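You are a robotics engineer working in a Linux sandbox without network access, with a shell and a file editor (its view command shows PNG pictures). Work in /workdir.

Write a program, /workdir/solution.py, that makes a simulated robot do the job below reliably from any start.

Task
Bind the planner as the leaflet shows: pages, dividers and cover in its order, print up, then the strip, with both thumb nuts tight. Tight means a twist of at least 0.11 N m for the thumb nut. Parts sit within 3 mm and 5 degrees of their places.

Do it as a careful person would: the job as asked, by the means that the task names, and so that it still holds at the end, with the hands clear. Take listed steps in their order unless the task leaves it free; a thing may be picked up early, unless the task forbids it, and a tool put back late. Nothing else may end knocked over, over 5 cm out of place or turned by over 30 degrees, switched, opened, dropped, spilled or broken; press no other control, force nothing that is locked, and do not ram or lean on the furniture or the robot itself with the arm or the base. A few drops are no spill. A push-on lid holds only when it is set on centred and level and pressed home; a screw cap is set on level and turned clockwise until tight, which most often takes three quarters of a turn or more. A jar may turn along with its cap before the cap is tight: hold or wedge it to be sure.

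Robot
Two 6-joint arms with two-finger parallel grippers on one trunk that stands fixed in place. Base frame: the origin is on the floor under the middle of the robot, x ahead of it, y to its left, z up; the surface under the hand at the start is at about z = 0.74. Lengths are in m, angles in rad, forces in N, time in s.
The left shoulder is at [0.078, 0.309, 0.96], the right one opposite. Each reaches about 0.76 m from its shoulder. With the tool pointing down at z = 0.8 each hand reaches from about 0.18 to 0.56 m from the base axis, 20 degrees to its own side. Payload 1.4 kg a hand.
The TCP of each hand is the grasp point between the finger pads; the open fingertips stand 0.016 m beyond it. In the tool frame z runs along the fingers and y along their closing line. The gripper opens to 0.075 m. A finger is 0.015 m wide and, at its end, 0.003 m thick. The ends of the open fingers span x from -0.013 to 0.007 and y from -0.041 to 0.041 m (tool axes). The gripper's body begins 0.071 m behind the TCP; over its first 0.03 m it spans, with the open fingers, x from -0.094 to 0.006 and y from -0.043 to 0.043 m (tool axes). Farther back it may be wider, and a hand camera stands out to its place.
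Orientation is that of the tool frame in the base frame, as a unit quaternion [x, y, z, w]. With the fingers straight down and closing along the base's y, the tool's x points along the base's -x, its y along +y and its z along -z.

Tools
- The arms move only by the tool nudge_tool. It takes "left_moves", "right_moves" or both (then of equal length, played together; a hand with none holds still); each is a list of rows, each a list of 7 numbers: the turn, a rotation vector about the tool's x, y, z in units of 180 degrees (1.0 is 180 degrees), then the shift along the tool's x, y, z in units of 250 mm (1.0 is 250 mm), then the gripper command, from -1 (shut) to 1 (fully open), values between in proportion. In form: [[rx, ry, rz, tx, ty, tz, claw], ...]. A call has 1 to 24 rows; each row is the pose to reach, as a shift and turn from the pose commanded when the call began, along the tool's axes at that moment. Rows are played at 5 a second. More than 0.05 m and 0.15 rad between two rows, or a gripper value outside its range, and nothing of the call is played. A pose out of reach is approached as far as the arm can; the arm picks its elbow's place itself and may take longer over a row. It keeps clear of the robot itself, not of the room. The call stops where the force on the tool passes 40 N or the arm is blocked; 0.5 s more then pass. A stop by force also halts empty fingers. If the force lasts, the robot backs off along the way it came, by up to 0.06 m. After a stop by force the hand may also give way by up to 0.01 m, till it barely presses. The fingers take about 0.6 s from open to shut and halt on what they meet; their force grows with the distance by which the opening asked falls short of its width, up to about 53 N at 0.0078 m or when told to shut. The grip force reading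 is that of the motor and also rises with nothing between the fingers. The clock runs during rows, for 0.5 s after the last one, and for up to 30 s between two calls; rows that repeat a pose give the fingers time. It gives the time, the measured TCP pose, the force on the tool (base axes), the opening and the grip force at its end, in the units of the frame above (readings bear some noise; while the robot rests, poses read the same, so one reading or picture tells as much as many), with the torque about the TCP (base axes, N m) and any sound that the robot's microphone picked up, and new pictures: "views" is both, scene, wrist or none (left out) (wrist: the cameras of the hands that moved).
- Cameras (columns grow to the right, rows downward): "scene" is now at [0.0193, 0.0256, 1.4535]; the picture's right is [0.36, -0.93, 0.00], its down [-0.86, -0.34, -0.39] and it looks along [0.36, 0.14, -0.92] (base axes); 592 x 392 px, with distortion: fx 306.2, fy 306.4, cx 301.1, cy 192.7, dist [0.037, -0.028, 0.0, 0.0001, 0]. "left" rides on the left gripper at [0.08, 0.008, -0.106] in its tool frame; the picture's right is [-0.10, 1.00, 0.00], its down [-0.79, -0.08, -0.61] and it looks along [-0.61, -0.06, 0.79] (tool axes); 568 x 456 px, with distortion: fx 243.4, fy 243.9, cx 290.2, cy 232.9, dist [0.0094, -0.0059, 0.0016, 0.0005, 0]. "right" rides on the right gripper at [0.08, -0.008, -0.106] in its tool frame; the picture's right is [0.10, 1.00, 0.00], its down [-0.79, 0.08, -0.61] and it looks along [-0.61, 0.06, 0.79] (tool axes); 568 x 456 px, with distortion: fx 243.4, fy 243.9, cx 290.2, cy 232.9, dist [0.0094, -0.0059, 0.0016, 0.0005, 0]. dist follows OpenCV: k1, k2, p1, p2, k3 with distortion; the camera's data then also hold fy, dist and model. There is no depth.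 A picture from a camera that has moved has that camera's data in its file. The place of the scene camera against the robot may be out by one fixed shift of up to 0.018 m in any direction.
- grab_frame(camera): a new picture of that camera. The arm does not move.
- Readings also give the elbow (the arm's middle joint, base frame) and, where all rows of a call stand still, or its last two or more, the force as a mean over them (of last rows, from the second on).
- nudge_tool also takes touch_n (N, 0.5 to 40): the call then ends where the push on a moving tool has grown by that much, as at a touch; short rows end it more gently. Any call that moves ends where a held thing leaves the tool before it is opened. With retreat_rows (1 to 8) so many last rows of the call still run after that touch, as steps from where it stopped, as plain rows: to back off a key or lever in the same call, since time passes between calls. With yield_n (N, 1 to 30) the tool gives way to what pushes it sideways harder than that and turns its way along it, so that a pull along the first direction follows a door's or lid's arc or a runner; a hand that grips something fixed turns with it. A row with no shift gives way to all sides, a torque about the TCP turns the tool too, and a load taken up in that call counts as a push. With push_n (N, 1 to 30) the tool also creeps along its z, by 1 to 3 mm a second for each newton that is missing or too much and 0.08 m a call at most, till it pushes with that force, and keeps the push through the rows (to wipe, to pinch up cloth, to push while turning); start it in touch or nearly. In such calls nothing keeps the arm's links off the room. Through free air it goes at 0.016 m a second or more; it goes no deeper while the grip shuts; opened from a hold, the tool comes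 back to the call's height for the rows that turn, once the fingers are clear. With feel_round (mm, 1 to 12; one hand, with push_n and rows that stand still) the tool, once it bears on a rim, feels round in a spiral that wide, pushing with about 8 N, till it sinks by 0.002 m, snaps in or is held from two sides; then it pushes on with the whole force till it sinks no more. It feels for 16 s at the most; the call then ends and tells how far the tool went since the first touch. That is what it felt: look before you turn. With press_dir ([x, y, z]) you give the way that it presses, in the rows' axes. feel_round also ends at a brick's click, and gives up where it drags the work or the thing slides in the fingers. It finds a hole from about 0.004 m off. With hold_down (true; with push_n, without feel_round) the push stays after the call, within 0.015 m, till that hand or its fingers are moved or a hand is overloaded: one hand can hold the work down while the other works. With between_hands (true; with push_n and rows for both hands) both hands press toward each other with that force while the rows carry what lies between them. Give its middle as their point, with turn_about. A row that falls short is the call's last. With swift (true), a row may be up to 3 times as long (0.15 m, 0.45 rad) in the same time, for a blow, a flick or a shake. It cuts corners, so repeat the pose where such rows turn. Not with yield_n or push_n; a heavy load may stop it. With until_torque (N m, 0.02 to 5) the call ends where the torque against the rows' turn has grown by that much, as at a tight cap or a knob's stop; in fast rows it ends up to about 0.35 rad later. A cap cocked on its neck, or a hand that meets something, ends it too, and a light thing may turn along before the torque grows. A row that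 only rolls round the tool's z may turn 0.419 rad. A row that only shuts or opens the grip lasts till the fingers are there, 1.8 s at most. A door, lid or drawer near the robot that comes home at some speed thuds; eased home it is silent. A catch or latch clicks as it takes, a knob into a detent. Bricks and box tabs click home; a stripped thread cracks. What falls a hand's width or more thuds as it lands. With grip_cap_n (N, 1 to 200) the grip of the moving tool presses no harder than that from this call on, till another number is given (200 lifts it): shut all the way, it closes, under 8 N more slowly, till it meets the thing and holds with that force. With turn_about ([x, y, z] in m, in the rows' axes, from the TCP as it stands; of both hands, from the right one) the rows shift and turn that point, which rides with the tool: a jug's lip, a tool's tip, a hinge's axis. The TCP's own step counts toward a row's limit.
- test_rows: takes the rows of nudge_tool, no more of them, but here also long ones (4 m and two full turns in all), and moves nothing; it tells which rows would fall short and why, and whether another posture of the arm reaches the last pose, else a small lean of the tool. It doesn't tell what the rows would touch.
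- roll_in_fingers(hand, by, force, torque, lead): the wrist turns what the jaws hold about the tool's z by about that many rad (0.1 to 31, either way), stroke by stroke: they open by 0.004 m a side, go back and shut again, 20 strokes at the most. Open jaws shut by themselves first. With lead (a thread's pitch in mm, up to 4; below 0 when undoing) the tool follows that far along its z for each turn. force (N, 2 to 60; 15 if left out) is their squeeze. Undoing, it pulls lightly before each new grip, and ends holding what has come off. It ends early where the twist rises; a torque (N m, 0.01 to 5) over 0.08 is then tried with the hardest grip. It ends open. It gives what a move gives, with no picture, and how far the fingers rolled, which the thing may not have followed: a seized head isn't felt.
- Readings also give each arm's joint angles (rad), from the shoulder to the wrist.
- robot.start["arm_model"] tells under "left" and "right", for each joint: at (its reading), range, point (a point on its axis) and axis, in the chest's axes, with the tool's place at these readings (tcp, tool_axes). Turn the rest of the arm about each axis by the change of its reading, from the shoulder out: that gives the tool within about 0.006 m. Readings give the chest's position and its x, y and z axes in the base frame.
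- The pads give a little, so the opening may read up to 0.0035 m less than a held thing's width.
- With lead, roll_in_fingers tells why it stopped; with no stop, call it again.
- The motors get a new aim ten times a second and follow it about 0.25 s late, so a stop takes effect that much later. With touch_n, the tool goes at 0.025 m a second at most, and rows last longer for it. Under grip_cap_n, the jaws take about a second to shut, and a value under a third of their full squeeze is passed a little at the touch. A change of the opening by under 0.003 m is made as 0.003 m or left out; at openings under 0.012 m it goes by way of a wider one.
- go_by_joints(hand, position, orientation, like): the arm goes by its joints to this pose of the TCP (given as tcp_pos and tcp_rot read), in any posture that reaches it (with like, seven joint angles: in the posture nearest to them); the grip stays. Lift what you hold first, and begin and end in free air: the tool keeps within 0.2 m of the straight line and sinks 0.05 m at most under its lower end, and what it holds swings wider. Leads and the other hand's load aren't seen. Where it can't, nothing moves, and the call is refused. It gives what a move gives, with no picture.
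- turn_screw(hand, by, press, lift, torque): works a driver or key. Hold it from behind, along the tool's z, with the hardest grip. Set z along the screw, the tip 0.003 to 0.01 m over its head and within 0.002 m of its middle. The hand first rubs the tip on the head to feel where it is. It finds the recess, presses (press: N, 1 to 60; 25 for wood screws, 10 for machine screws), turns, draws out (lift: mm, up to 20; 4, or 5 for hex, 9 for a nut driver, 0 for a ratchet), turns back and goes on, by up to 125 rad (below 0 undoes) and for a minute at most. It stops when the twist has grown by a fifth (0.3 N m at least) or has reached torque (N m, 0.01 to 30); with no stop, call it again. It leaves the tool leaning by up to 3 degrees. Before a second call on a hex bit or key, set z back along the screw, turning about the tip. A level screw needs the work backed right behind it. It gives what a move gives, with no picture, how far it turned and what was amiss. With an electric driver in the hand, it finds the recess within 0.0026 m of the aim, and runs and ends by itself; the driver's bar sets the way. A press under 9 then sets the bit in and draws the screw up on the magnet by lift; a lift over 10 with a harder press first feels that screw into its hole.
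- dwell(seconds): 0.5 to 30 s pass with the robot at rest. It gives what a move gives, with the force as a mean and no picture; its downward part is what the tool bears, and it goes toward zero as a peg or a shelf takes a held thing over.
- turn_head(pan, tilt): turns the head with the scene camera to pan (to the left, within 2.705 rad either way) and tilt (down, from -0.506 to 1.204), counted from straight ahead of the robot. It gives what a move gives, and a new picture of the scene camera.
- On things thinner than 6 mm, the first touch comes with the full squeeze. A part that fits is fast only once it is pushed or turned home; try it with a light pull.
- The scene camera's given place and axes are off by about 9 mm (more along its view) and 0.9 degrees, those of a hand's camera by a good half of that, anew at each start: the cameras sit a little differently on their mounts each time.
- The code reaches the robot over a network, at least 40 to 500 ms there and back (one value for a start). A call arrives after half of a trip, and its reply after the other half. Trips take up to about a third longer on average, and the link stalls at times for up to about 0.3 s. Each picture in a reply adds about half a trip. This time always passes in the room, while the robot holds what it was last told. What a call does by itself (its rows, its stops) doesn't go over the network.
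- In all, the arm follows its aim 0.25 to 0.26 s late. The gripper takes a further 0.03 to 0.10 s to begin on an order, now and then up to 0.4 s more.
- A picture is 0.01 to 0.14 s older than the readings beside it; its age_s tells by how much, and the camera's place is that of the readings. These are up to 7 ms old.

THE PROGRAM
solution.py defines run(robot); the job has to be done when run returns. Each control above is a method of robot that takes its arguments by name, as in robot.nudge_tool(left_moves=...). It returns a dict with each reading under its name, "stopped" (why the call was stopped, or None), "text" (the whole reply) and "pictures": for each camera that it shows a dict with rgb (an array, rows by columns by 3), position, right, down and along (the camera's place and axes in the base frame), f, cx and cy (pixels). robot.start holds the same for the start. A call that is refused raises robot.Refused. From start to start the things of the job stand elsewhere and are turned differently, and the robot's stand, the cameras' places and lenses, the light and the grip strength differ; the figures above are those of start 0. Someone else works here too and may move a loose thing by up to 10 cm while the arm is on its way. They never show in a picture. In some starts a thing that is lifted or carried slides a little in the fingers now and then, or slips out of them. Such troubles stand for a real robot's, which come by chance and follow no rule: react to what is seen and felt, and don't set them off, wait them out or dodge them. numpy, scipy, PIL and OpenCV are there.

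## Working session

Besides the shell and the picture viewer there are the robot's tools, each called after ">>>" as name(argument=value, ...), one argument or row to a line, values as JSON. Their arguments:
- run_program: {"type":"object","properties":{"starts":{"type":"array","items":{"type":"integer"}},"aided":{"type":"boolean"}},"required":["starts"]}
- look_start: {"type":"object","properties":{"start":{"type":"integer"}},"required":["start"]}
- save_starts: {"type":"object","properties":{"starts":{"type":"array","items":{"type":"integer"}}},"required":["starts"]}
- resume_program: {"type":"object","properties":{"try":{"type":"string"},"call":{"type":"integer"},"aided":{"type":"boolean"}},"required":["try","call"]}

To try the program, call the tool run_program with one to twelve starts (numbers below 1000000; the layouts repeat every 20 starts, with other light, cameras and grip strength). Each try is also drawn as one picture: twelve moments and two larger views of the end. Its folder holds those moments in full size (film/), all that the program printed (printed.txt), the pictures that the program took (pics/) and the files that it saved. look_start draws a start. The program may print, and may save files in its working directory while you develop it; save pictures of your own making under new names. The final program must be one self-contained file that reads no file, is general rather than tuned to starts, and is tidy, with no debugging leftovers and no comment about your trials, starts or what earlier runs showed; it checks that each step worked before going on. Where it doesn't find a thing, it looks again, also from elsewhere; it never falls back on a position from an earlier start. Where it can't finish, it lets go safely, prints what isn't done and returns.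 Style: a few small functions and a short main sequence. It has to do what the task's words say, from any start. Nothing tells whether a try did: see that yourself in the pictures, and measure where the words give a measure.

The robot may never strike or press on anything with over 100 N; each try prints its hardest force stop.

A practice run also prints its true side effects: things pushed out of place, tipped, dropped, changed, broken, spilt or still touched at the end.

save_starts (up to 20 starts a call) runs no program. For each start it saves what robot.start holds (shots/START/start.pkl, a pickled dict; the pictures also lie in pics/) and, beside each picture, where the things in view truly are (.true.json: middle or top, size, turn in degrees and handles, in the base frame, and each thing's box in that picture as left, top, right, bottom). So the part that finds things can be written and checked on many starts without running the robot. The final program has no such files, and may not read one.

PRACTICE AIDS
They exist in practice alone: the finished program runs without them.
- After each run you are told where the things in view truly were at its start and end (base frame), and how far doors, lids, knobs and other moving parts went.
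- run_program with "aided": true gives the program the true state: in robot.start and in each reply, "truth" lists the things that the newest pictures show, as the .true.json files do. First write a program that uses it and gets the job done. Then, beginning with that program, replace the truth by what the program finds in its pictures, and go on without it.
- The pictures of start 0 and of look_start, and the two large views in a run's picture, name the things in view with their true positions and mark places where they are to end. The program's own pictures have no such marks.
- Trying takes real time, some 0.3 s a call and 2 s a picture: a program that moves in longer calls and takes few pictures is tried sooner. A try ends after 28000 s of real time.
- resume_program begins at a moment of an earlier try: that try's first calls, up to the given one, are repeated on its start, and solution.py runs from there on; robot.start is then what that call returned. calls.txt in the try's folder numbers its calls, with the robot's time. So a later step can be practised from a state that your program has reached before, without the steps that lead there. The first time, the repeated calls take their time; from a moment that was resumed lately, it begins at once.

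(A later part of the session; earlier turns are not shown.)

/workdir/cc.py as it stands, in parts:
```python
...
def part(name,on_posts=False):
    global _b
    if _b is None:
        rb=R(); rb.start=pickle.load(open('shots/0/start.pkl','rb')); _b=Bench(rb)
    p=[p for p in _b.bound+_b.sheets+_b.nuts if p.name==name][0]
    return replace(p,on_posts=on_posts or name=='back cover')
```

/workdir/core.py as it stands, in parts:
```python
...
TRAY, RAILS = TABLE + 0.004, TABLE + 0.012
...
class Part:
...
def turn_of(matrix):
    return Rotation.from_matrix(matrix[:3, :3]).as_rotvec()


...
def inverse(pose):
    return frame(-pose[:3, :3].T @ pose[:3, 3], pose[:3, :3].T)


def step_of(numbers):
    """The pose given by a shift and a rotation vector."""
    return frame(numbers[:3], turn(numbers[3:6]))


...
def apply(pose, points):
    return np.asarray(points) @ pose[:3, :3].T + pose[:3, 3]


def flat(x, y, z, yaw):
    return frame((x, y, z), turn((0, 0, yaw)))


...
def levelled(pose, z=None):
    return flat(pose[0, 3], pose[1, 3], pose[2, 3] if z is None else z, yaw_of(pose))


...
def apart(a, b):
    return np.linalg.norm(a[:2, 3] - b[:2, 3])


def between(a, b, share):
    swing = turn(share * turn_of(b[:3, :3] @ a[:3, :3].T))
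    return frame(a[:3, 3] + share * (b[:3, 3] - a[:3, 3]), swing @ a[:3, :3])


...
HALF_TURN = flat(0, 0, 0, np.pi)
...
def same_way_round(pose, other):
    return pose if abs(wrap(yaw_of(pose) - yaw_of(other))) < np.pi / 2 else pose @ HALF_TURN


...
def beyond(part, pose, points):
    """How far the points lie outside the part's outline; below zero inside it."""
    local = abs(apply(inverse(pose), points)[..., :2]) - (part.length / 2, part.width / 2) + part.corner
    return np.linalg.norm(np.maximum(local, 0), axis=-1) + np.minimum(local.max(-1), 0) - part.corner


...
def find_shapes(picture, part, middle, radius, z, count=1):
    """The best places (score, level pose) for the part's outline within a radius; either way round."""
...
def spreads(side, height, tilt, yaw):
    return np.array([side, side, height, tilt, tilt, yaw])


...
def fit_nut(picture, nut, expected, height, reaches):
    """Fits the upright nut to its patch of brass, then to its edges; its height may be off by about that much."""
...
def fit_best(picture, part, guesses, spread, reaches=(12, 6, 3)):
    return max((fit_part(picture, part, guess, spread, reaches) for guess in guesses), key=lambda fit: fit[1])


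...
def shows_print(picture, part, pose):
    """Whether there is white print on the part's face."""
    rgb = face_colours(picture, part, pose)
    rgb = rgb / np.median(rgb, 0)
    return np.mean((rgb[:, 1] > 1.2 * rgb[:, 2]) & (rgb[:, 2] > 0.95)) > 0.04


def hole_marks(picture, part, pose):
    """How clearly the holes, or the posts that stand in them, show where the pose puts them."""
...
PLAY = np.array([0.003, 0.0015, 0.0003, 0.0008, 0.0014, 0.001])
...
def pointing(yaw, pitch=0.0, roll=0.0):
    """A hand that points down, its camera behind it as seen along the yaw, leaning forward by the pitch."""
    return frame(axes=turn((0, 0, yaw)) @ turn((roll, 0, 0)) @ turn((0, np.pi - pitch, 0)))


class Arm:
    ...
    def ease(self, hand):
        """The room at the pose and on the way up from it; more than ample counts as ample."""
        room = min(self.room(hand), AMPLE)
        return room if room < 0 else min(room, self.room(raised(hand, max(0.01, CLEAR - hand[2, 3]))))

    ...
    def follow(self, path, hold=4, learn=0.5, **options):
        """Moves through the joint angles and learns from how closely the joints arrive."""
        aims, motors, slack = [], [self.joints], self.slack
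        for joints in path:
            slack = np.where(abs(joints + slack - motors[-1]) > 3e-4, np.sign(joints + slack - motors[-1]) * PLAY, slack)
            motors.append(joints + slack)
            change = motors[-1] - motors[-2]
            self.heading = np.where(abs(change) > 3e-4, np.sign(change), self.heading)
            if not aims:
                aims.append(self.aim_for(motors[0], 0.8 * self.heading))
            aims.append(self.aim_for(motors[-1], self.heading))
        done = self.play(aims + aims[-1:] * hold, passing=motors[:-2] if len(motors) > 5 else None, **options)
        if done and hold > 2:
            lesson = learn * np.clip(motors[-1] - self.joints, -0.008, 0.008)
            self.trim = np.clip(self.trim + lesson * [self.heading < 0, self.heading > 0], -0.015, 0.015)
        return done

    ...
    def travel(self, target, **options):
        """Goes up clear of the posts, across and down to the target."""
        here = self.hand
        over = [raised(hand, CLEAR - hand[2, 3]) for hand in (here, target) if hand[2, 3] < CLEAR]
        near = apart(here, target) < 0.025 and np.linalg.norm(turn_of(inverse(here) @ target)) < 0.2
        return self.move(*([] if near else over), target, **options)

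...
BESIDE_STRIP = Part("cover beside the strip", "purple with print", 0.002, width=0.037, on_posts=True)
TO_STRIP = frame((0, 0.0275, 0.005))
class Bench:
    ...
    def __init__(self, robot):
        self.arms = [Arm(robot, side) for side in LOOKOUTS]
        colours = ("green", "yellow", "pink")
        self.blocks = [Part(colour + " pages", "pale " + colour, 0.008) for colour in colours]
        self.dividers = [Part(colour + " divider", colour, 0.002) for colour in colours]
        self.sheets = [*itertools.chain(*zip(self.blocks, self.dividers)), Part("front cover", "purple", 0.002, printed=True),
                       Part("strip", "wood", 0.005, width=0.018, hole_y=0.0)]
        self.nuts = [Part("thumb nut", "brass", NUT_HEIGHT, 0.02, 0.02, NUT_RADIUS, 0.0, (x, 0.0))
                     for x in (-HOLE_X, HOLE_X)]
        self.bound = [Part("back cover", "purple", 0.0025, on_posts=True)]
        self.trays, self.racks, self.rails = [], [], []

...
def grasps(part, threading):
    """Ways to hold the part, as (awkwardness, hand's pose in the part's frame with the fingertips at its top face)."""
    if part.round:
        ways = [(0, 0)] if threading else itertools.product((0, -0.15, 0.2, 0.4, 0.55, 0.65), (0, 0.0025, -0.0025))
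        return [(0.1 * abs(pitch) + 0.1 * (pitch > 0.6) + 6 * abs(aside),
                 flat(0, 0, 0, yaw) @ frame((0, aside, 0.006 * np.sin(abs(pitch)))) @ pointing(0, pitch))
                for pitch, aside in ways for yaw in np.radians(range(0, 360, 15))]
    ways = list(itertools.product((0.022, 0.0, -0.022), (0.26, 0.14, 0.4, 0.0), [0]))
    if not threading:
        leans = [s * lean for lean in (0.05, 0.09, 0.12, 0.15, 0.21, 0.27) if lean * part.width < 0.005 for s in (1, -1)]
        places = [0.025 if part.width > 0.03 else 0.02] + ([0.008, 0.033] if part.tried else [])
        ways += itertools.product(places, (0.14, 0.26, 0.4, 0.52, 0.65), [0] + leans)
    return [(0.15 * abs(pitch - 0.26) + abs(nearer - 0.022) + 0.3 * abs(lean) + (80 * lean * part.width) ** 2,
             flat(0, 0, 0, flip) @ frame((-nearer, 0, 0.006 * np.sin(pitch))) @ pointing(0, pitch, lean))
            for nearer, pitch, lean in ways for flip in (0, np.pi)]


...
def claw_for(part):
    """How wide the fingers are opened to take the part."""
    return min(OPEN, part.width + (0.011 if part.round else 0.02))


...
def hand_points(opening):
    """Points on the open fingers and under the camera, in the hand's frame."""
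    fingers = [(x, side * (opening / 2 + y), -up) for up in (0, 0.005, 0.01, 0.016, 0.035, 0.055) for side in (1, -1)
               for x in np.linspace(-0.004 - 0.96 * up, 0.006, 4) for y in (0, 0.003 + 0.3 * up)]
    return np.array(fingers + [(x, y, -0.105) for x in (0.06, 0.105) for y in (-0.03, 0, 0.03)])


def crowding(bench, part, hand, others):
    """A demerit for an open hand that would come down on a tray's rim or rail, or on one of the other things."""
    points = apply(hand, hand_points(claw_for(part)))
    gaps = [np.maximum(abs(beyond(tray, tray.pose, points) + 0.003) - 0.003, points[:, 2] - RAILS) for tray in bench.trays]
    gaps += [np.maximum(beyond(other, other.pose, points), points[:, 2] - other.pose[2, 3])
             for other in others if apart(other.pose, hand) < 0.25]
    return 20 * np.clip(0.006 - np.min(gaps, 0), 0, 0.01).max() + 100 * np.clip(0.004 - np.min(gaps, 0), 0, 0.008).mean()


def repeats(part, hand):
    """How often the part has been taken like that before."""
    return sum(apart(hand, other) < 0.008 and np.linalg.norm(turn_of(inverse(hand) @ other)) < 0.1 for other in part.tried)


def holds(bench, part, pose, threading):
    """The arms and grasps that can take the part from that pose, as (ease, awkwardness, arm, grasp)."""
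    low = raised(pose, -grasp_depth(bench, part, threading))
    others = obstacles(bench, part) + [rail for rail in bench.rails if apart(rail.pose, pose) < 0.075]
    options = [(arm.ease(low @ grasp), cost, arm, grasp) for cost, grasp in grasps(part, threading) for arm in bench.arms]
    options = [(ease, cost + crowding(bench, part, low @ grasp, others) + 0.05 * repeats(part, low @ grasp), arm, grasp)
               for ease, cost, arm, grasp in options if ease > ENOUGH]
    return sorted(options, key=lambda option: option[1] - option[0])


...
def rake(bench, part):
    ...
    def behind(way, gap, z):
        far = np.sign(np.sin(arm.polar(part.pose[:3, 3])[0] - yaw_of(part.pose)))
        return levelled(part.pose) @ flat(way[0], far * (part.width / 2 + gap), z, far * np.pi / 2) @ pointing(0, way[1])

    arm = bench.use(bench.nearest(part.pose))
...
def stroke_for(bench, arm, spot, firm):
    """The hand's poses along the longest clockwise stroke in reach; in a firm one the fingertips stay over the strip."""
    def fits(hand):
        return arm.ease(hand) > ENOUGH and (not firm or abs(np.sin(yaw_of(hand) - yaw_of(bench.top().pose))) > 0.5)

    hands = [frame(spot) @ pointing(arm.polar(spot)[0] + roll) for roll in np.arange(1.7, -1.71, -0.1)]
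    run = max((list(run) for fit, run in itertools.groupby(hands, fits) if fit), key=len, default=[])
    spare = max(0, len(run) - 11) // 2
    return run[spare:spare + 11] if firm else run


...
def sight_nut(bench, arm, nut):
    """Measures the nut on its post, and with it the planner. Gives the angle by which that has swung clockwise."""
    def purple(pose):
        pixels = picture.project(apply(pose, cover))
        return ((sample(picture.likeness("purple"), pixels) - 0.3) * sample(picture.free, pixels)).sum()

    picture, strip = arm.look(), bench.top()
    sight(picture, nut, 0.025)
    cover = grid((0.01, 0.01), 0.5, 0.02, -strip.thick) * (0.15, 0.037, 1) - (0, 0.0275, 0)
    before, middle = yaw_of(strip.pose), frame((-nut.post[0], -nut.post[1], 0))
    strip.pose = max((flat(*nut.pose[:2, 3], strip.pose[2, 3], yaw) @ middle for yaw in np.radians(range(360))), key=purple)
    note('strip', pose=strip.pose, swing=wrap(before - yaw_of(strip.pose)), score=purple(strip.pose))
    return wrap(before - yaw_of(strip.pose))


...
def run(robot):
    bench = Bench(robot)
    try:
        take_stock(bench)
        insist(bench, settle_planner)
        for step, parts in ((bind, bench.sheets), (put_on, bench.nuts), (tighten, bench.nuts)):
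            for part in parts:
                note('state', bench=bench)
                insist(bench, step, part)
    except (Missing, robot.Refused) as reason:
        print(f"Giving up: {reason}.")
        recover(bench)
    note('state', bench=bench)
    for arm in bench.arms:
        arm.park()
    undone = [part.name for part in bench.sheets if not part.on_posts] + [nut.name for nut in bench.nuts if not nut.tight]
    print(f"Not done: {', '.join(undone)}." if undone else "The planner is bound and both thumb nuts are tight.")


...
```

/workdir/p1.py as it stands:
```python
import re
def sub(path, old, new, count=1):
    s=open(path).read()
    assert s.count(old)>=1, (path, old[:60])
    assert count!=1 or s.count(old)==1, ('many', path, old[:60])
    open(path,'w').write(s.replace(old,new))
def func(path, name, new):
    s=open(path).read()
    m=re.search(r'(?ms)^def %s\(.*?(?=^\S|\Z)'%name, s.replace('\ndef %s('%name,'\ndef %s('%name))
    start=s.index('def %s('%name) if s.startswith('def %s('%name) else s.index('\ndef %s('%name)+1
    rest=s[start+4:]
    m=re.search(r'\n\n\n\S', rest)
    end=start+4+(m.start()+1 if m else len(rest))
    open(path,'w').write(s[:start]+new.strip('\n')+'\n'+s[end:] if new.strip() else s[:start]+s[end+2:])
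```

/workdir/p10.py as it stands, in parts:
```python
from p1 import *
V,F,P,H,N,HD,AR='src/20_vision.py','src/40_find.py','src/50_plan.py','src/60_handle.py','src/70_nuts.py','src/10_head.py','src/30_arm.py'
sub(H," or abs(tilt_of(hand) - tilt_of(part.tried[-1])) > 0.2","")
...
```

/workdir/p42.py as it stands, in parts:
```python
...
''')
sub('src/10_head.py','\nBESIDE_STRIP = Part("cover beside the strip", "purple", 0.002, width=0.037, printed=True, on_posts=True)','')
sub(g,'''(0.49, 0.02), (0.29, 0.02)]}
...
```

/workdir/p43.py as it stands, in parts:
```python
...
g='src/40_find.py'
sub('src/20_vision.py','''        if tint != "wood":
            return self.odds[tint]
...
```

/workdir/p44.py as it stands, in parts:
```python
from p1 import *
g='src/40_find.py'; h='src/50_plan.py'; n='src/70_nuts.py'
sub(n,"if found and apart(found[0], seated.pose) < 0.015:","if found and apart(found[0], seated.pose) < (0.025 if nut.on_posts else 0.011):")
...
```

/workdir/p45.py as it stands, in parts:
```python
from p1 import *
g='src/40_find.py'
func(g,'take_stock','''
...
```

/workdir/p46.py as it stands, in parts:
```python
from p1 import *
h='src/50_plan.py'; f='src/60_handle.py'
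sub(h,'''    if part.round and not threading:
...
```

```bash
cd /workdir && cp core.py core_before_tidy.py && cat > p47.py <<'E'
from p1 import *
a='src/30_arm.py'; g='src/40_find.py'; h='src/50_plan.py'; f='src/60_handle.py'; n='src/70_nuts.py'; m='src/80_main.py'
sub(a,"            slack = np.where(abs(joints + slack - motors[-1]) > 3e-4, np.sign(joints + slack - motors[-1]) * PLAY, slack)\n",
      "            wanted = joints + slack - motors[-1]\n            slack = np.where(abs(wanted) > 3e-4, np.sign(wanted) * PLAY, slack)\n")
sub(g,'''        self.sheets = [*itertools.chain(*zip(self.blocks, self.dividers)), Part("front cover", "purple", 0.002, printed=True),
                       Part("strip"''','''        self.sheets = [*itertools.chain(*zip(self.blocks, self.dividers)),
                       Part("front cover", "purple", 0.002, printed=True),
                       Part("strip"''')
func(g,'matches','''
def match_covering(picture, part, score, rough):
    """The (quality, pose) of a sheet that lies on top of others on the posts, where its height is known."""
    guesses = [rough] + ([levelled(part.pose, rough[2, 3])] if apart(rough, part.pose) < 0.05 else [])
    pose, share = fit_best(picture, part, guesses, spreads(0.01, 0.001, 0.005, 0.05), (10, 5, 3))
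    return min(1.0, 1.6 * share) * score * (share > 0.35), same_way_round(pose, part.pose)


def match_sheet(picture, part, score, rough, tilts):
    """The (quality, pose) of a sheet near the rough pose, turned so that its holes are where they show."""
    guesses = [rough @ step_of((0, 0, 0, tilt, 0, 0)) for tilt in tilts]
    pose, share = fit_best(picture, part, guesses, spreads(0.01, 0.008, 0.03 + max(tilts) / 2, 0.05), (10, 5, 3))
    if share < 0.5 or part.tint == "purple" and shows_print(picture, part, pose) != part.printed:
        return 0.0, pose
    marks, pose = max(((hole_marks(picture, part, p), p) for p in (pose, pose @ HALF_TURN)), key=lambda m: m[0])
    return share * score * np.clip(0.5 + 4 * marks, 0.5, 1), pose


def matches(picture, part, middle, radius, z, count=1, tilts=(0,)):
    """Where the part may lie within the radius, best first, as (quality, pose). The cover tells the bound strip."""
    if part.name == "strip" and part.on_posts:
        cover = replace(BESIDE_STRIP, pose=part.pose @ inverse(TO_STRIP))
        return [(quality, pose @ TO_STRIP) for quality, pose in matches(picture, cover, middle, radius, z - part.thick)]
    found = []
    for score, rough in find_shapes(picture, part, middle[:2], radius, z, count):
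        if score < 0.33:
            break
        if part.round:
            pose, share = fit_nut(picture, part, rough, 0.003, (6, 3))
            found.append((share * min(1.0, score + 0.25), pose))
        elif part.on_posts and part.name != "back cover":
            found.append(match_covering(picture, part, score, rough))
        else:
            found.append(match_sheet(picture, part, score, rough, tilts))
    return sorted([match for match in found if match[0] > 0.3], key=lambda match: -match[0])
''')
sub(h,"        leans = [s * lean for lean in (0.05, 0.09, 0.12, 0.15, 0.21, 0.27) if lean * part.width < 0.005 for s in (1, -1)]\n",
      "        leans = [side * lean for lean in (0.05, 0.09, 0.12, 0.15, 0.21, 0.27) for side in (1, -1)\n                 if lean * part.width < 0.005]\n")
func(h,'crowding','''
def crowding(bench, part, hand, others):
    """A demerit for an open hand that would come down on a tray's rim or rail, or on one of the other things."""
    points = apply(hand, hand_points(claw_for(part)))
    gaps = [np.maximum(abs(beyond(tray, tray.pose, points) + 0.003) - 0.003, points[:, 2] - RAILS)
            for tray in bench.trays]
    gaps += [np.maximum(beyond(other, other.pose, points), points[:, 2] - other.pose[2, 3])
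             for other in others if apart(other.pose, hand) < 0.25]
    gaps = np.min(gaps, 0)
    return 20 * np.clip(0.006 - gaps, 0, 0.01).max() + 100 * np.clip(0.004 - gaps, 0, 0.008).mean()
''')
sub(h,"    return sum(apart(hand, other) < 0.008 and np.linalg.norm(turn_of(inverse(hand) @ other)) < 0.1 for other in part.tried)","    return sum(apart(hand, other) < 0.008 and angle_between(hand, other) < 0.1 for other in part.tried)")
sub(a,"np.linalg.norm(turn_of(inverse(here) @ target)) < 0.2","angle_between(here, target) < 0.2")
sub('src/10_head.py',"def between(a, b, share):","def angle_between(a, b):\n    return np.linalg.norm(turn_of(inverse(a) @ b))\n\n\ndef between(a, b, share):")
sub(h,"    options = [(arm.ease(low @ grasp), cost, arm, grasp) for cost, grasp in grasps(part, threading) for arm in bench.arms]\n",
      "    options = [(arm.ease(low @ grasp), cost, arm, grasp)\n               for cost, grasp in grasps(part, threading) for arm in bench.arms]\n")
sub(f,"        return levelled(part.pose) @ flat(way[0], far * (part.width / 2 + gap), z, far * np.pi / 2) @ pointing(0, way[1])\n",
      "        edge = levelled(part.pose) @ flat(way[0], far * (part.width / 2 + gap), z, far * np.pi / 2)\n        return edge @ pointing(0, way[1])\n")
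sub(n,"The hand's poses along the longest clockwise stroke in reach; in a firm one the fingertips stay over the strip.","The hand's poses along the longest clockwise stroke in reach; a firm one keeps the fingertips over the strip.")
sub(n,"    strip.pose = max((flat(*nut.pose[:2, 3], strip.pose[2, 3], yaw) @ middle for yaw in np.radians(range(360))), key=purple)\n",
      "    poses = (flat(*nut.pose[:2, 3], strip.pose[2, 3], yaw) @ middle for yaw in np.radians(range(360)))\n    strip.pose = max(poses, key=purple)\n")
sub(m,"    undone = [part.name for part in bench.sheets if not part.on_posts] + [nut.name for nut in bench.nuts if not nut.tight]\n",
      "    undone = [part.name for part in bench.sheets + bench.nuts if not (part.tight if part.round else part.on_posts)]\n")
E
python3 p47.py && python3 build.py && python3 lint.py && python3 t83.py 044_start78 043_start68 | cut -c1-150; grep -n "functools.cache$" -A1 core.py
```

```text
undefined []
1658 lines
start78 138 old (305 150 39.7 60d t0.00) NEW 0.90 (305 150 39.7 60d t0.00) 
start78 147 old (305 151 39.6 59d t0.00) NEW 0.90 (305 151 39.6 59d t0.00) 
start78 171 old (311 148 39.8 56d t0.00) NEW 0.87 (311 148 39.8 56d t0.00) [-51.7   0.9  18.2]
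start78 176 old (310 147 39.7 56d t0.00) NEW 0.87 (310 147 39.7 56d t0.00) [-51.6   0.9  18.2]
start78 181 old (310 148 39.7 56d t0.00) NEW 0.87 (310 148 39.7 56d t0.00) [-51.6   0.9  18.4]
start78 186 old (311 148 39.9 56d t0.00) NEW 0.88 (311 148 39.9 56d t0.00) [-51.6   1.1  19. ]
start78 191 old (311 149 39.7 56d t0.00) NEW 0.88 (311 149 39.7 56d t0.00) [-51.9   0.7  17.6]
start78 197 old (310 148 39.4 56d t0.00) NEW 0.88 (310 148 39.4 56d t0.00) [-51.3   1.1  19.7]
start78 215 old (313 145 40.0 58d t0.00) NEW 0.86 (313 145 40.0 58d t0.00) [52.   0.2 17.7] [-52.    0.6  17.8]
start78 254 old (329 111 39.8 49d t0.00) NEW 0.87 (329 111 39.8 49d t0.00) [-50.7   2.1  17.2] [52.8  0.5 17.1]
start68 157 old (294 207 39.0 76d t0.01) NEW 0.90 (296 207 39.1 76d t0.00) 
start68 176 old (297 205 39.3 71d t0.01) NEW 0.88 (297 206 39.4 71d t0.00) [-51.4  -0.3  18.3]
start68 196 old (300 206 39.1 73d t0.01) NEW 0.88 (300 206 39.3 73d t0.00) [52.4 -0.1 18.2] [-51.5  -0.4  17.5]
start68 237 old (325 180 38.0 50d t0.01) NEW 0.86 (325 180 38.4 50d t0.00) [52.4  0.3 18.2] [-50.8   1.3  16.9]
295:@functools.cache
296-def outline_kernel(part, yaw, spacing):
--
1076:@functools.cache
1077-def hand_points(opening):
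```

```bash
cd /workdir && python3 - <<'E'
from p1 import *
sub('src/20_vision.py',"@functools.cache\ndef outline_kernel","@functools.lru_cache(2048)\ndef outline_kernel")
E
python3 build.py && python3 lint.py && python3 dry.py 18 && python3 build.py dev && python3 -c "import solution"
```

```text
undefined []
1658 lines
18 l.25>r.25>W(.32 .10 15) l22/.25 r22/.25 l22/.25 l22/.25 l22/.25 r22/.25 l22/.25 r0/.24 r.25>r0/.25 [30, 11] r.25>l0/.25 [35, 11] 
```

>>> run_program(
  starts=[83,62,65,67,71,72],
)

```text
start 83: the program ran to its end; ended at 2968 s after 1280 calls; force stops 0; side effects: none; picture: runs/045_start83/film.png
truly, at the start (base frame, m): planner back cover middle [0.481, 0.076, 0.764], turned 77.0 degrees; green page block middle [0.463, 0.368, 0.756], turned 3.0 degrees; green divider middle [0.448, -0.263, 0.753], turned 0.0 degrees; yellow page block middle [0.467, 0.28, 0.756], turned 3.0 degrees; yellow divider middle [0.448, -0.087, 0.753], turned 0.0 degrees; pink page block middle [0.458, 0.456, 0.756], turned 3.0 degrees; pink divider middle [0.448, -0.175, 0.753], turned 0.0 degrees; planner front cover middle [0.612, 0.376, 0.753], turned -87.0 degrees; binding strip middle [0.595, -0.225, 0.754], turned -90.0 degrees; thumb nut middle [0.402, -0.018, 0.747], turned 18.0 degrees; thumb nut middle [0.593, -0.019, 0.747], turned -19.0 degrees; brown divider tray middle [0.5, -0.175, 0.746], turned -90.0 degrees; grey page tray middle [0.518, 0.371, 0.746], turned -87.0 degrees
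truly, at the end (base frame, m): green page block middle [0.429, 0.023, 0.747], turned -16.0 degrees; yellow page block middle [0.429, 0.023, 0.756], turned -16.0 degrees; yellow divider middle [0.434, 0.021, 0.761], turned -16.0 degrees; pink page block middle [0.428, 0.023, 0.766], turned -16.0 degrees; pink divider middle [0.434, 0.021, 0.771], turned -16.0 degrees; planner front cover middle [0.428, 0.023, 0.773], turned -16.0 degrees; binding strip middle [0.433, 0.04, 0.777], turned 164.0 degrees; thumb nut middle [0.383, 0.054, 0.786], turned -104.0 degrees; thumb nut middle [0.483, 0.026, 0.786], turned -150.0 degrees; grey page tray middle [0.518, 0.371, 0.746], turned -87.0 degrees; brown divider tray middle [0.5, -0.175, 0.746], turned -90.0 degrees
truly, parts that move: flowered notebook cover turns from 0 (shut) to 185 (open) degrees: -0 at the start, -0 to -0 on the way, -0 at the end; lilac notebook cover turns from 0 (shut) to 185 (open) degrees: -0 at the start, -0 to -0 on the way, -0 at the end; four-sticker case catch turns from 0 (shut) to 80 (open) degrees: -0 at the start, -0 to -0 on the way, -0 at the end
Trying again: had no room to turn the thumb nut.
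Trying again: had no room to turn the thumb nut.
Trying again: had no room to turn the thumb nut.
Trying again: had no room to turn the thumb nut.
Trying again: had no room to turn the thumb nut.
Trying again: had no room to turn the thumb nut.
Trying again: had no room to turn the thumb nut.
Trying again: had no room to turn the thumb nut.
Trying again: had no room to turn the thumb nut.
Trying again: had no room to turn the thumb nut.
Trying again: had no room to turn the thumb nut.
Trying again: had no room to turn the thumb nut.
Giving up: a step failed again and again.
Not done: thumb nut.
calls 1280 cpu 475

start 62: the program ran to its end; ended at 2606 s after 1104 calls; force stops 0; side effects: none; picture: runs/045_start62/film.png
truly, at the start (base frame, m): planner back cover middle [0.441, 0.102, 0.764], turned -125.0 degrees; green page block middle [0.347, 0.365, 0.756], turned 15.0 degrees; green divider middle [0.348, -0.263, 0.753], turned 0.0 degrees; yellow page block middle [0.369, 0.28, 0.756], turned 15.0 degrees; yellow divider middle [0.348, -0.087, 0.753], turned 0.0 degrees; pink page block middle [0.324, 0.45, 0.756], turned 15.0 degrees; pink divider middle [0.348, -0.175, 0.753], turned 0.0 degrees; planner front cover middle [0.492, 0.403, 0.753], turned -75.0 degrees; binding strip middle [0.495, -0.225, 0.754], turned -90.0 degrees; thumb nut middle [0.526, -0.072, 0.751], turned -166.0 degrees; thumb nut middle [0.512, -0.022, 0.747], turned 15.0 degrees; grey page tray middle [0.4, 0.379, 0.746], turned -75.0 degrees; brown divider tray middle [0.4, -0.175, 0.746], turned -90.0 degrees
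truly, at the end (base frame, m): planner back cover middle [0.33, 0.028, 0.764], turned -9.0 degrees; green page block middle [0.33, 0.028, 0.747], turned -9.0 degrees; green divider middle [0.336, 0.028, 0.752], turned -9.0 degrees; yellow page block middle [0.33, 0.029, 0.756], turned -9.0 degrees; yellow divider middle [0.336, 0.027, 0.761], turned -9.0 degrees; pink page block middle [0.33, 0.029, 0.766], turned -9.0 degrees; pink divider middle [0.335, 0.027, 0.771], turned -9.0 degrees; planner front cover middle [0.33, 0.029, 0.773], turned -9.0 degrees; binding strip middle [0.333, 0.046, 0.777], turned 171.0 degrees; thumb nut middle [0.282, 0.054, 0.786], turned 26.0 degrees; thumb nut middle [0.384, 0.038, 0.786], turned -170.0 degrees; grey page tray middle [0.4, 0.379, 0.746], turned -75.0 degrees; brown divider tray middle [0.4, -0.176, 0.746], turned -90.0 degrees
truly, parts that move: four-sticker case catch turns from 0 (shut) to 80 (open) degrees: -0 at the start, -0 to -0 on the way, -0 at the end; lilac notebook cover turns from 0 (shut) to 185 (open) degrees: -0 at the start, -0 to -0 on the way, -0 at the end; pink notebook cover turns from 0 (shut) to 185 (open) degrees: -0 at the start, -0 to -0 on the way, -0 at the end; four-sticker case lid turns from 0 (shut) to 175 (open) degrees: -0 at the start, -0 to -0 on the way, -0 at the end
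Trying again: lost hold of the back cover.
The planner is bound and both thumb nuts are tight.
calls 1104 cpu 426

start 65: the program ran to its end; ended at 2506 s after 1024 calls; force stops 0; side effects: none; picture: runs/045_start65/film.png
truly, at the start (base frame, m): planner back cover middle [0.554, 0.08, 0.764], turned -15.0 degrees; green page block middle [0.414, 0.396, 0.756], turned -7.0 degrees; green divider middle [0.379, -0.216, 0.753], turned -3.0 degrees; yellow page block middle [0.403, 0.309, 0.756], turned -7.0 degrees; yellow divider middle [0.388, -0.041, 0.753], turned -3.0 degrees; pink page block middle [0.425, 0.484, 0.756], turned -7.0 degrees; pink divider middle [0.383, -0.129, 0.753], turned -3.0 degrees; planner front cover middle [0.563, 0.378, 0.753], turned -97.0 degrees; binding strip middle [0.528, -0.186, 0.754], turned -93.0 degrees; thumb nut middle [0.511, -0.014, 0.751], turned 117.0 degrees; thumb nut middle [0.551, -0.032, 0.751], turned -93.0 degrees; brown divider tray middle [0.435, -0.131, 0.746], turned -93.0 degrees; grey page tray middle [0.468, 0.39, 0.746], turned -97.0 degrees
truly, at the end (base frame, m): planner back cover middle [0.373, 0.078, 0.764], turned 30.0 degrees; green page block middle [0.373, 0.078, 0.747], turned 31.0 degrees; green divider middle [0.378, 0.081, 0.752], turned 31.0 degrees; yellow page block middle [0.372, 0.078, 0.756], turned 31.0 degrees; yellow divider middle [0.378, 0.081, 0.761], turned 30.0 degrees; pink page block middle [0.373, 0.078, 0.766], turned 31.0 degrees; pink divider middle [0.377, 0.08, 0.771], turned 30.0 degrees; planner front cover middle [0.373, 0.078, 0.773], turned 31.0 degrees; binding strip middle [0.364, 0.093, 0.777], turned -150.0 degrees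; thumb nut middle [0.319, 0.067, 0.786], turned -173.0 degrees; thumb nut middle [0.408, 0.12, 0.786], turned 42.0 degrees; grey page tray middle [0.468, 0.39, 0.746], turned -97.0 degrees; brown divider tray middle [0.435, -0.132, 0.746], turned -93.0 degrees
truly, parts that move: four-sticker case catch turns from 0 (shut) to 80 (open) degrees: -0 at the start, -0 to -0 on the way, -0 at the end; lilac notebook cover turns from 0 (shut) to 185 (open) degrees: -0 at the start, -0 to -0 on the way, -0 at the end
The planner is bound and both thumb nuts are tight.
calls 1024 cpu 386

start 67: the program ran to its end; ended at 3078 s after 1192 calls; force stops 0; side effects: none; picture: runs/045_start67/film.png
truly, at the start (base frame, m): planner back cover middle [0.523, 0.269, 0.764], turned 169.0 degrees; green page block middle [0.414, 0.591, 0.756], turned -8.0 degrees; green divider middle [0.416, -0.074, 0.753], turned 5.0 degrees; yellow page block middle [0.402, 0.504, 0.756], turned -8.0 degrees; yellow divider middle [0.4, 0.101, 0.753], turned 5.0 degrees; pink page block middle [0.427, 0.678, 0.756], turned -8.0 degrees; pink divider middle [0.408, 0.013, 0.753], turned 5.0 degrees; planner front cover middle [0.563, 0.57, 0.753], turned -98.0 degrees; binding strip middle [0.559, -0.023, 0.754], turned -85.0 degrees; thumb nut middle [0.523, 0.15, 0.751], turned -2.0 degrees; thumb nut middle [0.582, 0.11, 0.751], turned -147.0 degrees; grey page tray middle [0.469, 0.584, 0.746], turned -98.0 degrees
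truly, at the end (base frame, m): planner back cover middle [0.329, 0.21, 0.764], turned 14.0 degrees; green page block middle [0.33, 0.21, 0.747], turned 15.0 degrees; green divider middle [0.335, 0.212, 0.752], turned 15.0 degrees; yellow page block middle [0.33, 0.21, 0.756], turned 15.0 degrees; yellow divider middle [0.335, 0.211, 0.761], turned 14.0 degrees; pink page block middle [0.329, 0.21, 0.766], turned 14.0 degrees; pink divider middle [0.335, 0.211, 0.771], turned 14.0 degrees; planner front cover middle [0.329, 0.21, 0.773], turned 15.0 degrees; binding strip middle [0.325, 0.227, 0.777], turned -165.0 degrees; thumb nut middle [0.275, 0.215, 0.786], turned 109.0 degrees; thumb nut middle [0.375, 0.24, 0.786], turned 18.0 degrees; grey page tray middle [0.469, 0.584, 0.746], turned -98.0 degrees
truly, parts that move: three-sticker case lid turns from 0 (shut) to 175 (open) degrees: -0 at the start, -0 to -0 on the way, -0 at the end; lilac notebook cover turns from 0 (shut) to 185 (open) degrees: -0 at the start, -0 to -0 on the way, -0 at the end
Trying again: lost hold of the front cover.
The planner is bound and both thumb nuts are tight.
calls 1192 cpu 438

start 71: the program ran to its end; ended at 2485 s after 1027 calls; force stops 0; side effects: none; picture: runs/045_start71/film.png
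truly, at the start (base frame, m): planner back cover middle [0.331, 0.141, 0.764], turned -26.0 degrees; green page block middle [0.314, 0.364, 0.756], turned -3.0 degrees; green divider middle [0.298, -0.263, 0.753], turned 0.0 degrees; yellow page block middle [0.31, 0.276, 0.756], turned -3.0 degrees; yellow divider middle [0.298, -0.087, 0.753], turned 0.0 degrees; pink page block middle [0.318, 0.451, 0.756], turned -3.0 degrees; pink divider middle [0.298, -0.175, 0.753], turned 0.0 degrees; planner front cover middle [0.463, 0.357, 0.753], turned -93.0 degrees; binding strip middle [0.445, -0.225, 0.754], turned -90.0 degrees; thumb nut middle [0.261, -0.335, 0.747], turned -69.0 degrees; thumb nut middle [0.403, -0.148, 0.751], turned 12.0 degrees; grey page tray middle [0.369, 0.361, 0.746], turned -93.0 degrees; brown divider tray middle [0.35, -0.175, 0.746], turned -90.0 degrees
truly, at the end (base frame, m): planner back cover middle [0.296, 0.053, 0.764], turned -75.0 degrees; green page block middle [0.296, 0.053, 0.747], turned -75.0 degrees; green divider middle [0.297, 0.047, 0.752], turned -75.0 degrees; yellow page block middle [0.296, 0.052, 0.756], turned -75.0 degrees; yellow divider middle [0.297, 0.048, 0.761], turned -75.0 degrees; pink page block middle [0.295, 0.053, 0.766], turned -75.0 degrees; pink divider middle [0.297, 0.048, 0.771], turned -75.0 degrees; planner front cover middle [0.296, 0.053, 0.773], turned -75.0 degrees; binding strip middle [0.313, 0.058, 0.777], turned 105.0 degrees; thumb nut middle [0.3, 0.108, 0.786], turned -83.0 degrees; thumb nut middle [0.327, 0.007, 0.786], turned 120.0 degrees; grey page tray middle [0.369, 0.361, 0.746], turned -93.0 degrees; brown divider tray middle [0.35, -0.175, 0.746], turned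 -90.0 degrees
truly, parts that move: flowered notebook cover turns from 0 (shut) to 185 (open) degrees: -0 at the start, -0 to -0 on the way, -0 at the end; pink notebook cover turns from 0 (shut) to 185 (open) degrees: -0 at the start, -0 to -0 on the way, -0 at the end; four-sticker case catch turns from 0 (shut) to 80 (open) degrees: -0 at the start, -0 to -0 on the way, -0 at the end; three-sticker case catch turns from 0 (shut) to 80 (open) degrees: -0 at the start, -0 to -0 on the way, -0 at the end; lilac notebook cover turns from 0 (shut) to 185 (open) degrees: -0 at the start, -0 to -0 on the way, -0 at the end
Trying again: could not make out the strip.
The planner is bound and both thumb nuts are tight.
calls 1027 cpu 394

start 72: the program ran to its end; ended at 3048 s after 1197 calls; force stops 0; side effects: none; picture: runs/045_start72/film.png
truly, at the start (base frame, m): planner back cover middle [0.32, 0.299, 0.764], turned -58.0 degrees; green page block middle [0.309, 0.582, 0.756], turned -5.0 degrees; green divider middle [0.27, -0.063, 0.753], turned -5.0 degrees; yellow page block middle [0.301, 0.495, 0.756], turned -5.0 degrees; yellow divider middle [0.286, 0.112, 0.753], turned -5.0 degrees; pink page block middle [0.317, 0.67, 0.756], turned -5.0 degrees; pink divider middle [0.278, 0.024, 0.753], turned -5.0 degrees; planner front cover middle [0.458, 0.568, 0.753], turned -95.0 degrees; binding strip middle [0.42, -0.039, 0.754], turned -95.0 degrees; thumb nut middle [0.443, 0.062, 0.751], turned -114.0 degrees; thumb nut middle [0.416, 0.124, 0.751], turned 98.0 degrees; brown divider tray middle [0.33, 0.019, 0.746], turned -95.0 degrees; grey page tray middle [0.364, 0.577, 0.746], turned -95.0 degrees; planner leaflet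 middle [0.688, 0.307, 0.873], turned -80.0 degrees
truly, at the end (base frame, m): planner back cover middle [0.33, 0.249, 0.764], turned 63.0 degrees; green page block middle [0.331, 0.249, 0.747], turned 64.0 degrees; green divider middle [0.333, 0.253, 0.752], turned 63.0 degrees; yellow page block middle [0.33, 0.248, 0.756], turned 63.0 degrees; yellow divider middle [0.333, 0.253, 0.761], turned 64.0 degrees; pink page block middle [0.33, 0.249, 0.766], turned 64.0 degrees; pink divider middle [0.333, 0.254, 0.771], turned 64.0 degrees; planner front cover middle [0.331, 0.248, 0.773], turned 63.0 degrees; binding strip middle [0.315, 0.256, 0.777], turned 63.0 degrees; thumb nut middle [0.337, 0.303, 0.786], turned -27.0 degrees; thumb nut middle [0.291, 0.21, 0.786], turned -117.0 degrees; grey page tray middle [0.364, 0.577, 0.746], turned -95.0 degrees
truly, parts that move: three-sticker case lid turns from 0 (shut) to 175 (open) degrees: -0 at the start, -0 to -0 on the way, -0 at the end; three-sticker case catch turns from 0 (shut) to 80 (open) degrees: -0 at the start, -0 to -0 on the way, -0 at the end; four-sticker case catch turns from 0 (shut) to 80 (open) degrees: -0 at the start, -0 to -0 on the way, -0 at the end; pink notebook cover turns from 0 (shut) to 185 (open) degrees: -0 at the start, -0 to -0 on the way, -0 at the end; lilac notebook cover turns from 0 (shut) to 185 (open) degrees: -0 at the start, -0 to -0 on the way, -0 at the end
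Trying again: could not slide the strip down the posts.
Trying again: could not slide the strip down the posts.
The planner is bound and both thumb nuts are tight.
calls 1197 cpu 448
```

```bash
cd /workdir && cat src/70_nuts.py && ls runs | tail -12
```

```text
# ---------------------------------------------------------------- nuts

SINK, PITCH, GRIP_DEPTH = 0.0027, 0.0008, 0.011
FREE_RUN = 2 * np.pi * (POST_TOP - SINK - TABLE - 0.040) / PITCH
RUN_DOWN, NIP_UP = dict(push_n=14, until_torque=0.1), dict(push_n=26, until_torque=0.24)


def on_post(bench, nut):
    """Where the nut sits on its post after the turns that it has had."""
    return raised(over_posts(bench, nut), -SINK - PITCH * min(nut.turned, FREE_RUN) / (2 * np.pi))


def stroke_for(bench, arm, spot, firm):
    """The hand's poses along the longest clockwise stroke in reach; a firm one keeps the fingertips over the strip."""
    def fits(hand):
        return arm.ease(hand) > ENOUGH and (not firm or abs(np.sin(yaw_of(hand) - yaw_of(bench.top().pose))) > 0.5)

    hands = [frame(spot) @ pointing(arm.polar(spot)[0] + roll) for roll in np.arange(1.7, -1.71, -0.1)]
    run = max((list(run) for fit, run in itertools.groupby(hands, fits) if fit), key=len, default=[])
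    spare = max(0, len(run) - 11) // 2
    return run[spare:spare + 11] if firm else run


def twist(arm, nut, angle, effort, drag=(0, 0, 0)):
    """Turns the held nut on, pressing the planner to the table so that it stays. Tells whether the nut resisted."""
    arm.play([arm.aim] * 5, push_n=effort["push_n"])
    start = arm.hand
    if arm.move(frame(drag) @ start @ flat(0, 0, 0, angle), hold=0, **effort):
        note('twisted', torque=arm.reply[arm.side + '_torque'][2], force=arm.reply[arm.side + '_finger_force'])
        arm.rest()
    nut.turned += (yaw_of(start) - yaw_of(arm.hand) + 1) % (2 * np.pi) - 1
    note('twist', angle=angle, turned=nut.turned, sunk=1e3 * (start - arm.hand)[2, 3], stopped=arm.stopped[:60])
    return "torque" in arm.stopped


def comes_off(bench, arm):
    """Draws the held nut a little up and across the strip. Tells whether the planner stays behind."""
    def see():
        picture = arm.look()
        picture.hide(box(arm.carried, arm.load), 2)
        return picture

    start, across, before = arm.hand, bench.top().pose[:3, 1], see()
    aside = frame(np.copysign(0.012, -start[:3, 0] @ across) * across)
    arm.move(raised(start, 0.008), aside @ raised(start, 0.008), step=0.005, learn=0)
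    if stays_behind(before, see(), grid(start[:2, 3], 0.03, 0.001, TABLE + 0.038)):
        return True
    arm.move(raised(start, 0.004), start, step=0.005, learn=0)
    return False


def set_on(bench, arm):
    """Starts the held nut on its post's thread, makes sure that it has caught, and lets go."""
    nut = arm.load
    for _ in range(5):
        height = line_up(bench, arm, bench.top().pose)
        arm.move(raised(arm.hand, -height - 0.004), step=0.004, learn=0)
        free = [wrap(yaw_of(arm.hand) - yaw_of(hand)) for hand in stroke_for(bench, arm, arm.hand[:3, 3], False)]
        nut.turned = 0.0
        twist(arm, nut, min(1.0, max(free + [0])), RUN_DOWN)
        if not comes_off(bench, arm):
            nut.on_posts, nut.pose = True, on_post(bench, nut)
            return let_go(arm)
        nut.misses += 1
        sight(measure_load(arm), bench.top())
    raise Trouble("could not start the thumb nut on its post")


def sits_on_post(bench, nut):
    """Sees whether the nut is on its post."""
    seated = replace(nut, on_posts=True, pose=on_post(bench, nut))
    for yaw in (0.0, 0.8, -0.8):
        found = close_look(bench, seated, seated.pose, yaw=yaw)
        if found and apart(found[0], seated.pose) < (0.025 if nut.on_posts else 0.011):
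            nut.pose = found[0]
            return True
    return False


def put_on(bench, nut):
    """Starts the nut on its post, unless it is there already."""
    locate(bench, bench.top())
    nut.on_posts = (nut.on_posts or nut.misses > 0) and sits_on_post(bench, nut)
    if not nut.on_posts:
        locate(bench, nut)
        set_on(bench, fetch(bench, nut))


def sight_nut(bench, arm, nut):
    """Measures the nut on its post, and with it the planner. Gives the angle by which that has swung clockwise."""
    def purple(pose):
        pixels = picture.project(apply(pose, cover))
        return ((sample(picture.likeness("purple"), pixels) - 0.3) * sample(picture.free, pixels)).sum()

    picture, strip = arm.look(), bench.top()
    sight(picture, nut, 0.025)
    cover = grid((0.01, 0.01), 0.5, 0.02, -strip.thick) * (0.15, 0.037, 1) - (0, 0.0275, 0)
    before, middle = yaw_of(strip.pose), frame((-nut.post[0], -nut.post[1], 0))
    poses = (flat(*nut.pose[:2, 3], strip.pose[2, 3], yaw) @ middle for yaw in np.radians(range(360)))
    strip.pose = max(poses, key=purple)
    note('strip', pose=strip.pose, swing=wrap(before - yaw_of(strip.pose)), score=purple(strip.pose))
    return wrap(before - yaw_of(strip.pose))


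def plan_stroke(bench, arm, nut):
    """The hand's first pose, the angle and the effort for the nut's next stroke."""
    firm = nut.turned > FREE_RUN - 2.5
    hands = stroke_for(bench, arm, raised(nut.pose, -GRIP_DEPTH)[:3, 3], firm)
    if len(hands) < 6:
        raise Trouble("had no room to turn the thumb nut")
    return hands[0], min(0.1 * (len(hands) - 1), max(1.0, FREE_RUN - 1.5 - nut.turned)), NIP_UP if firm else RUN_DOWN


def stroke(bench, arm, nut, home):
    """Takes the nut afresh for one stroke, and steers the creeping planner back home. Tells whether it resisted."""
    start, angle, effort = plan_stroke(bench, arm, nut)
    for leeway in np.linspace(0.0022, 0.0046, 5):
        arm.home_in(frame(raised(nut.pose, -GRIP_DEPTH)[:3, 3], start[:3, :3]))
        sight(arm.look(), nut)
        miss = apply(inverse(arm.hand), nut.pose[:3, 3]) + (0, 0, GRIP_DEPTH)
        note('around', miss=miss)
        if abs(miss).max() < leeway:
            break
    else:
        raise Trouble("could not get the fingers round the thumb nut")
    arm.grip(0.0, grip_cap_n=FULL_GRIP)
    if not spans(arm, nut):
        raise Trouble("missed the thumb nut")
    resisted = twist(arm, nut, angle, effort, np.clip(0.4 * (home - nut.pose)[:3, 3] * (1, 1, 0), -0.004, 0.004))
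    let_go(arm)
    return resisted


def tighten(bench, nut):
    """Screws the nut down till it drags the pressed planner round with it, or resists again and again."""
    put_on(bench, nut)
    note('state', bench=bench)
    arm = max(bench.arms, key=lambda a: sum(len(stroke_for(bench, a, nut.pose[:3, 3], firm)) for firm in (False, True)))
    bench.use(arm).claw, home, stops = 0.045, nut.pose, 0
    for strokes in range(100):
        arm.travel(raised(plan_stroke(bench, arm, nut)[0], 0.02))
        swing, past = sight_nut(bench, arm, nut) * (strokes > 0), nut.turned - FREE_RUN
        nut.tight = swing > 0.12 and past > 1.5 or stops > 2 and past > 8
        if nut.tight or past > 45:
            return
        stops = (stops + 1) * stroke(bench, arm, nut, home)
        arm.claw = 0.045
043_start74
044_start66
044_start69
044_start75
044_start77
044_start78
045_start62
045_start65
045_start67
045_start71
045_start72
045_start83
```

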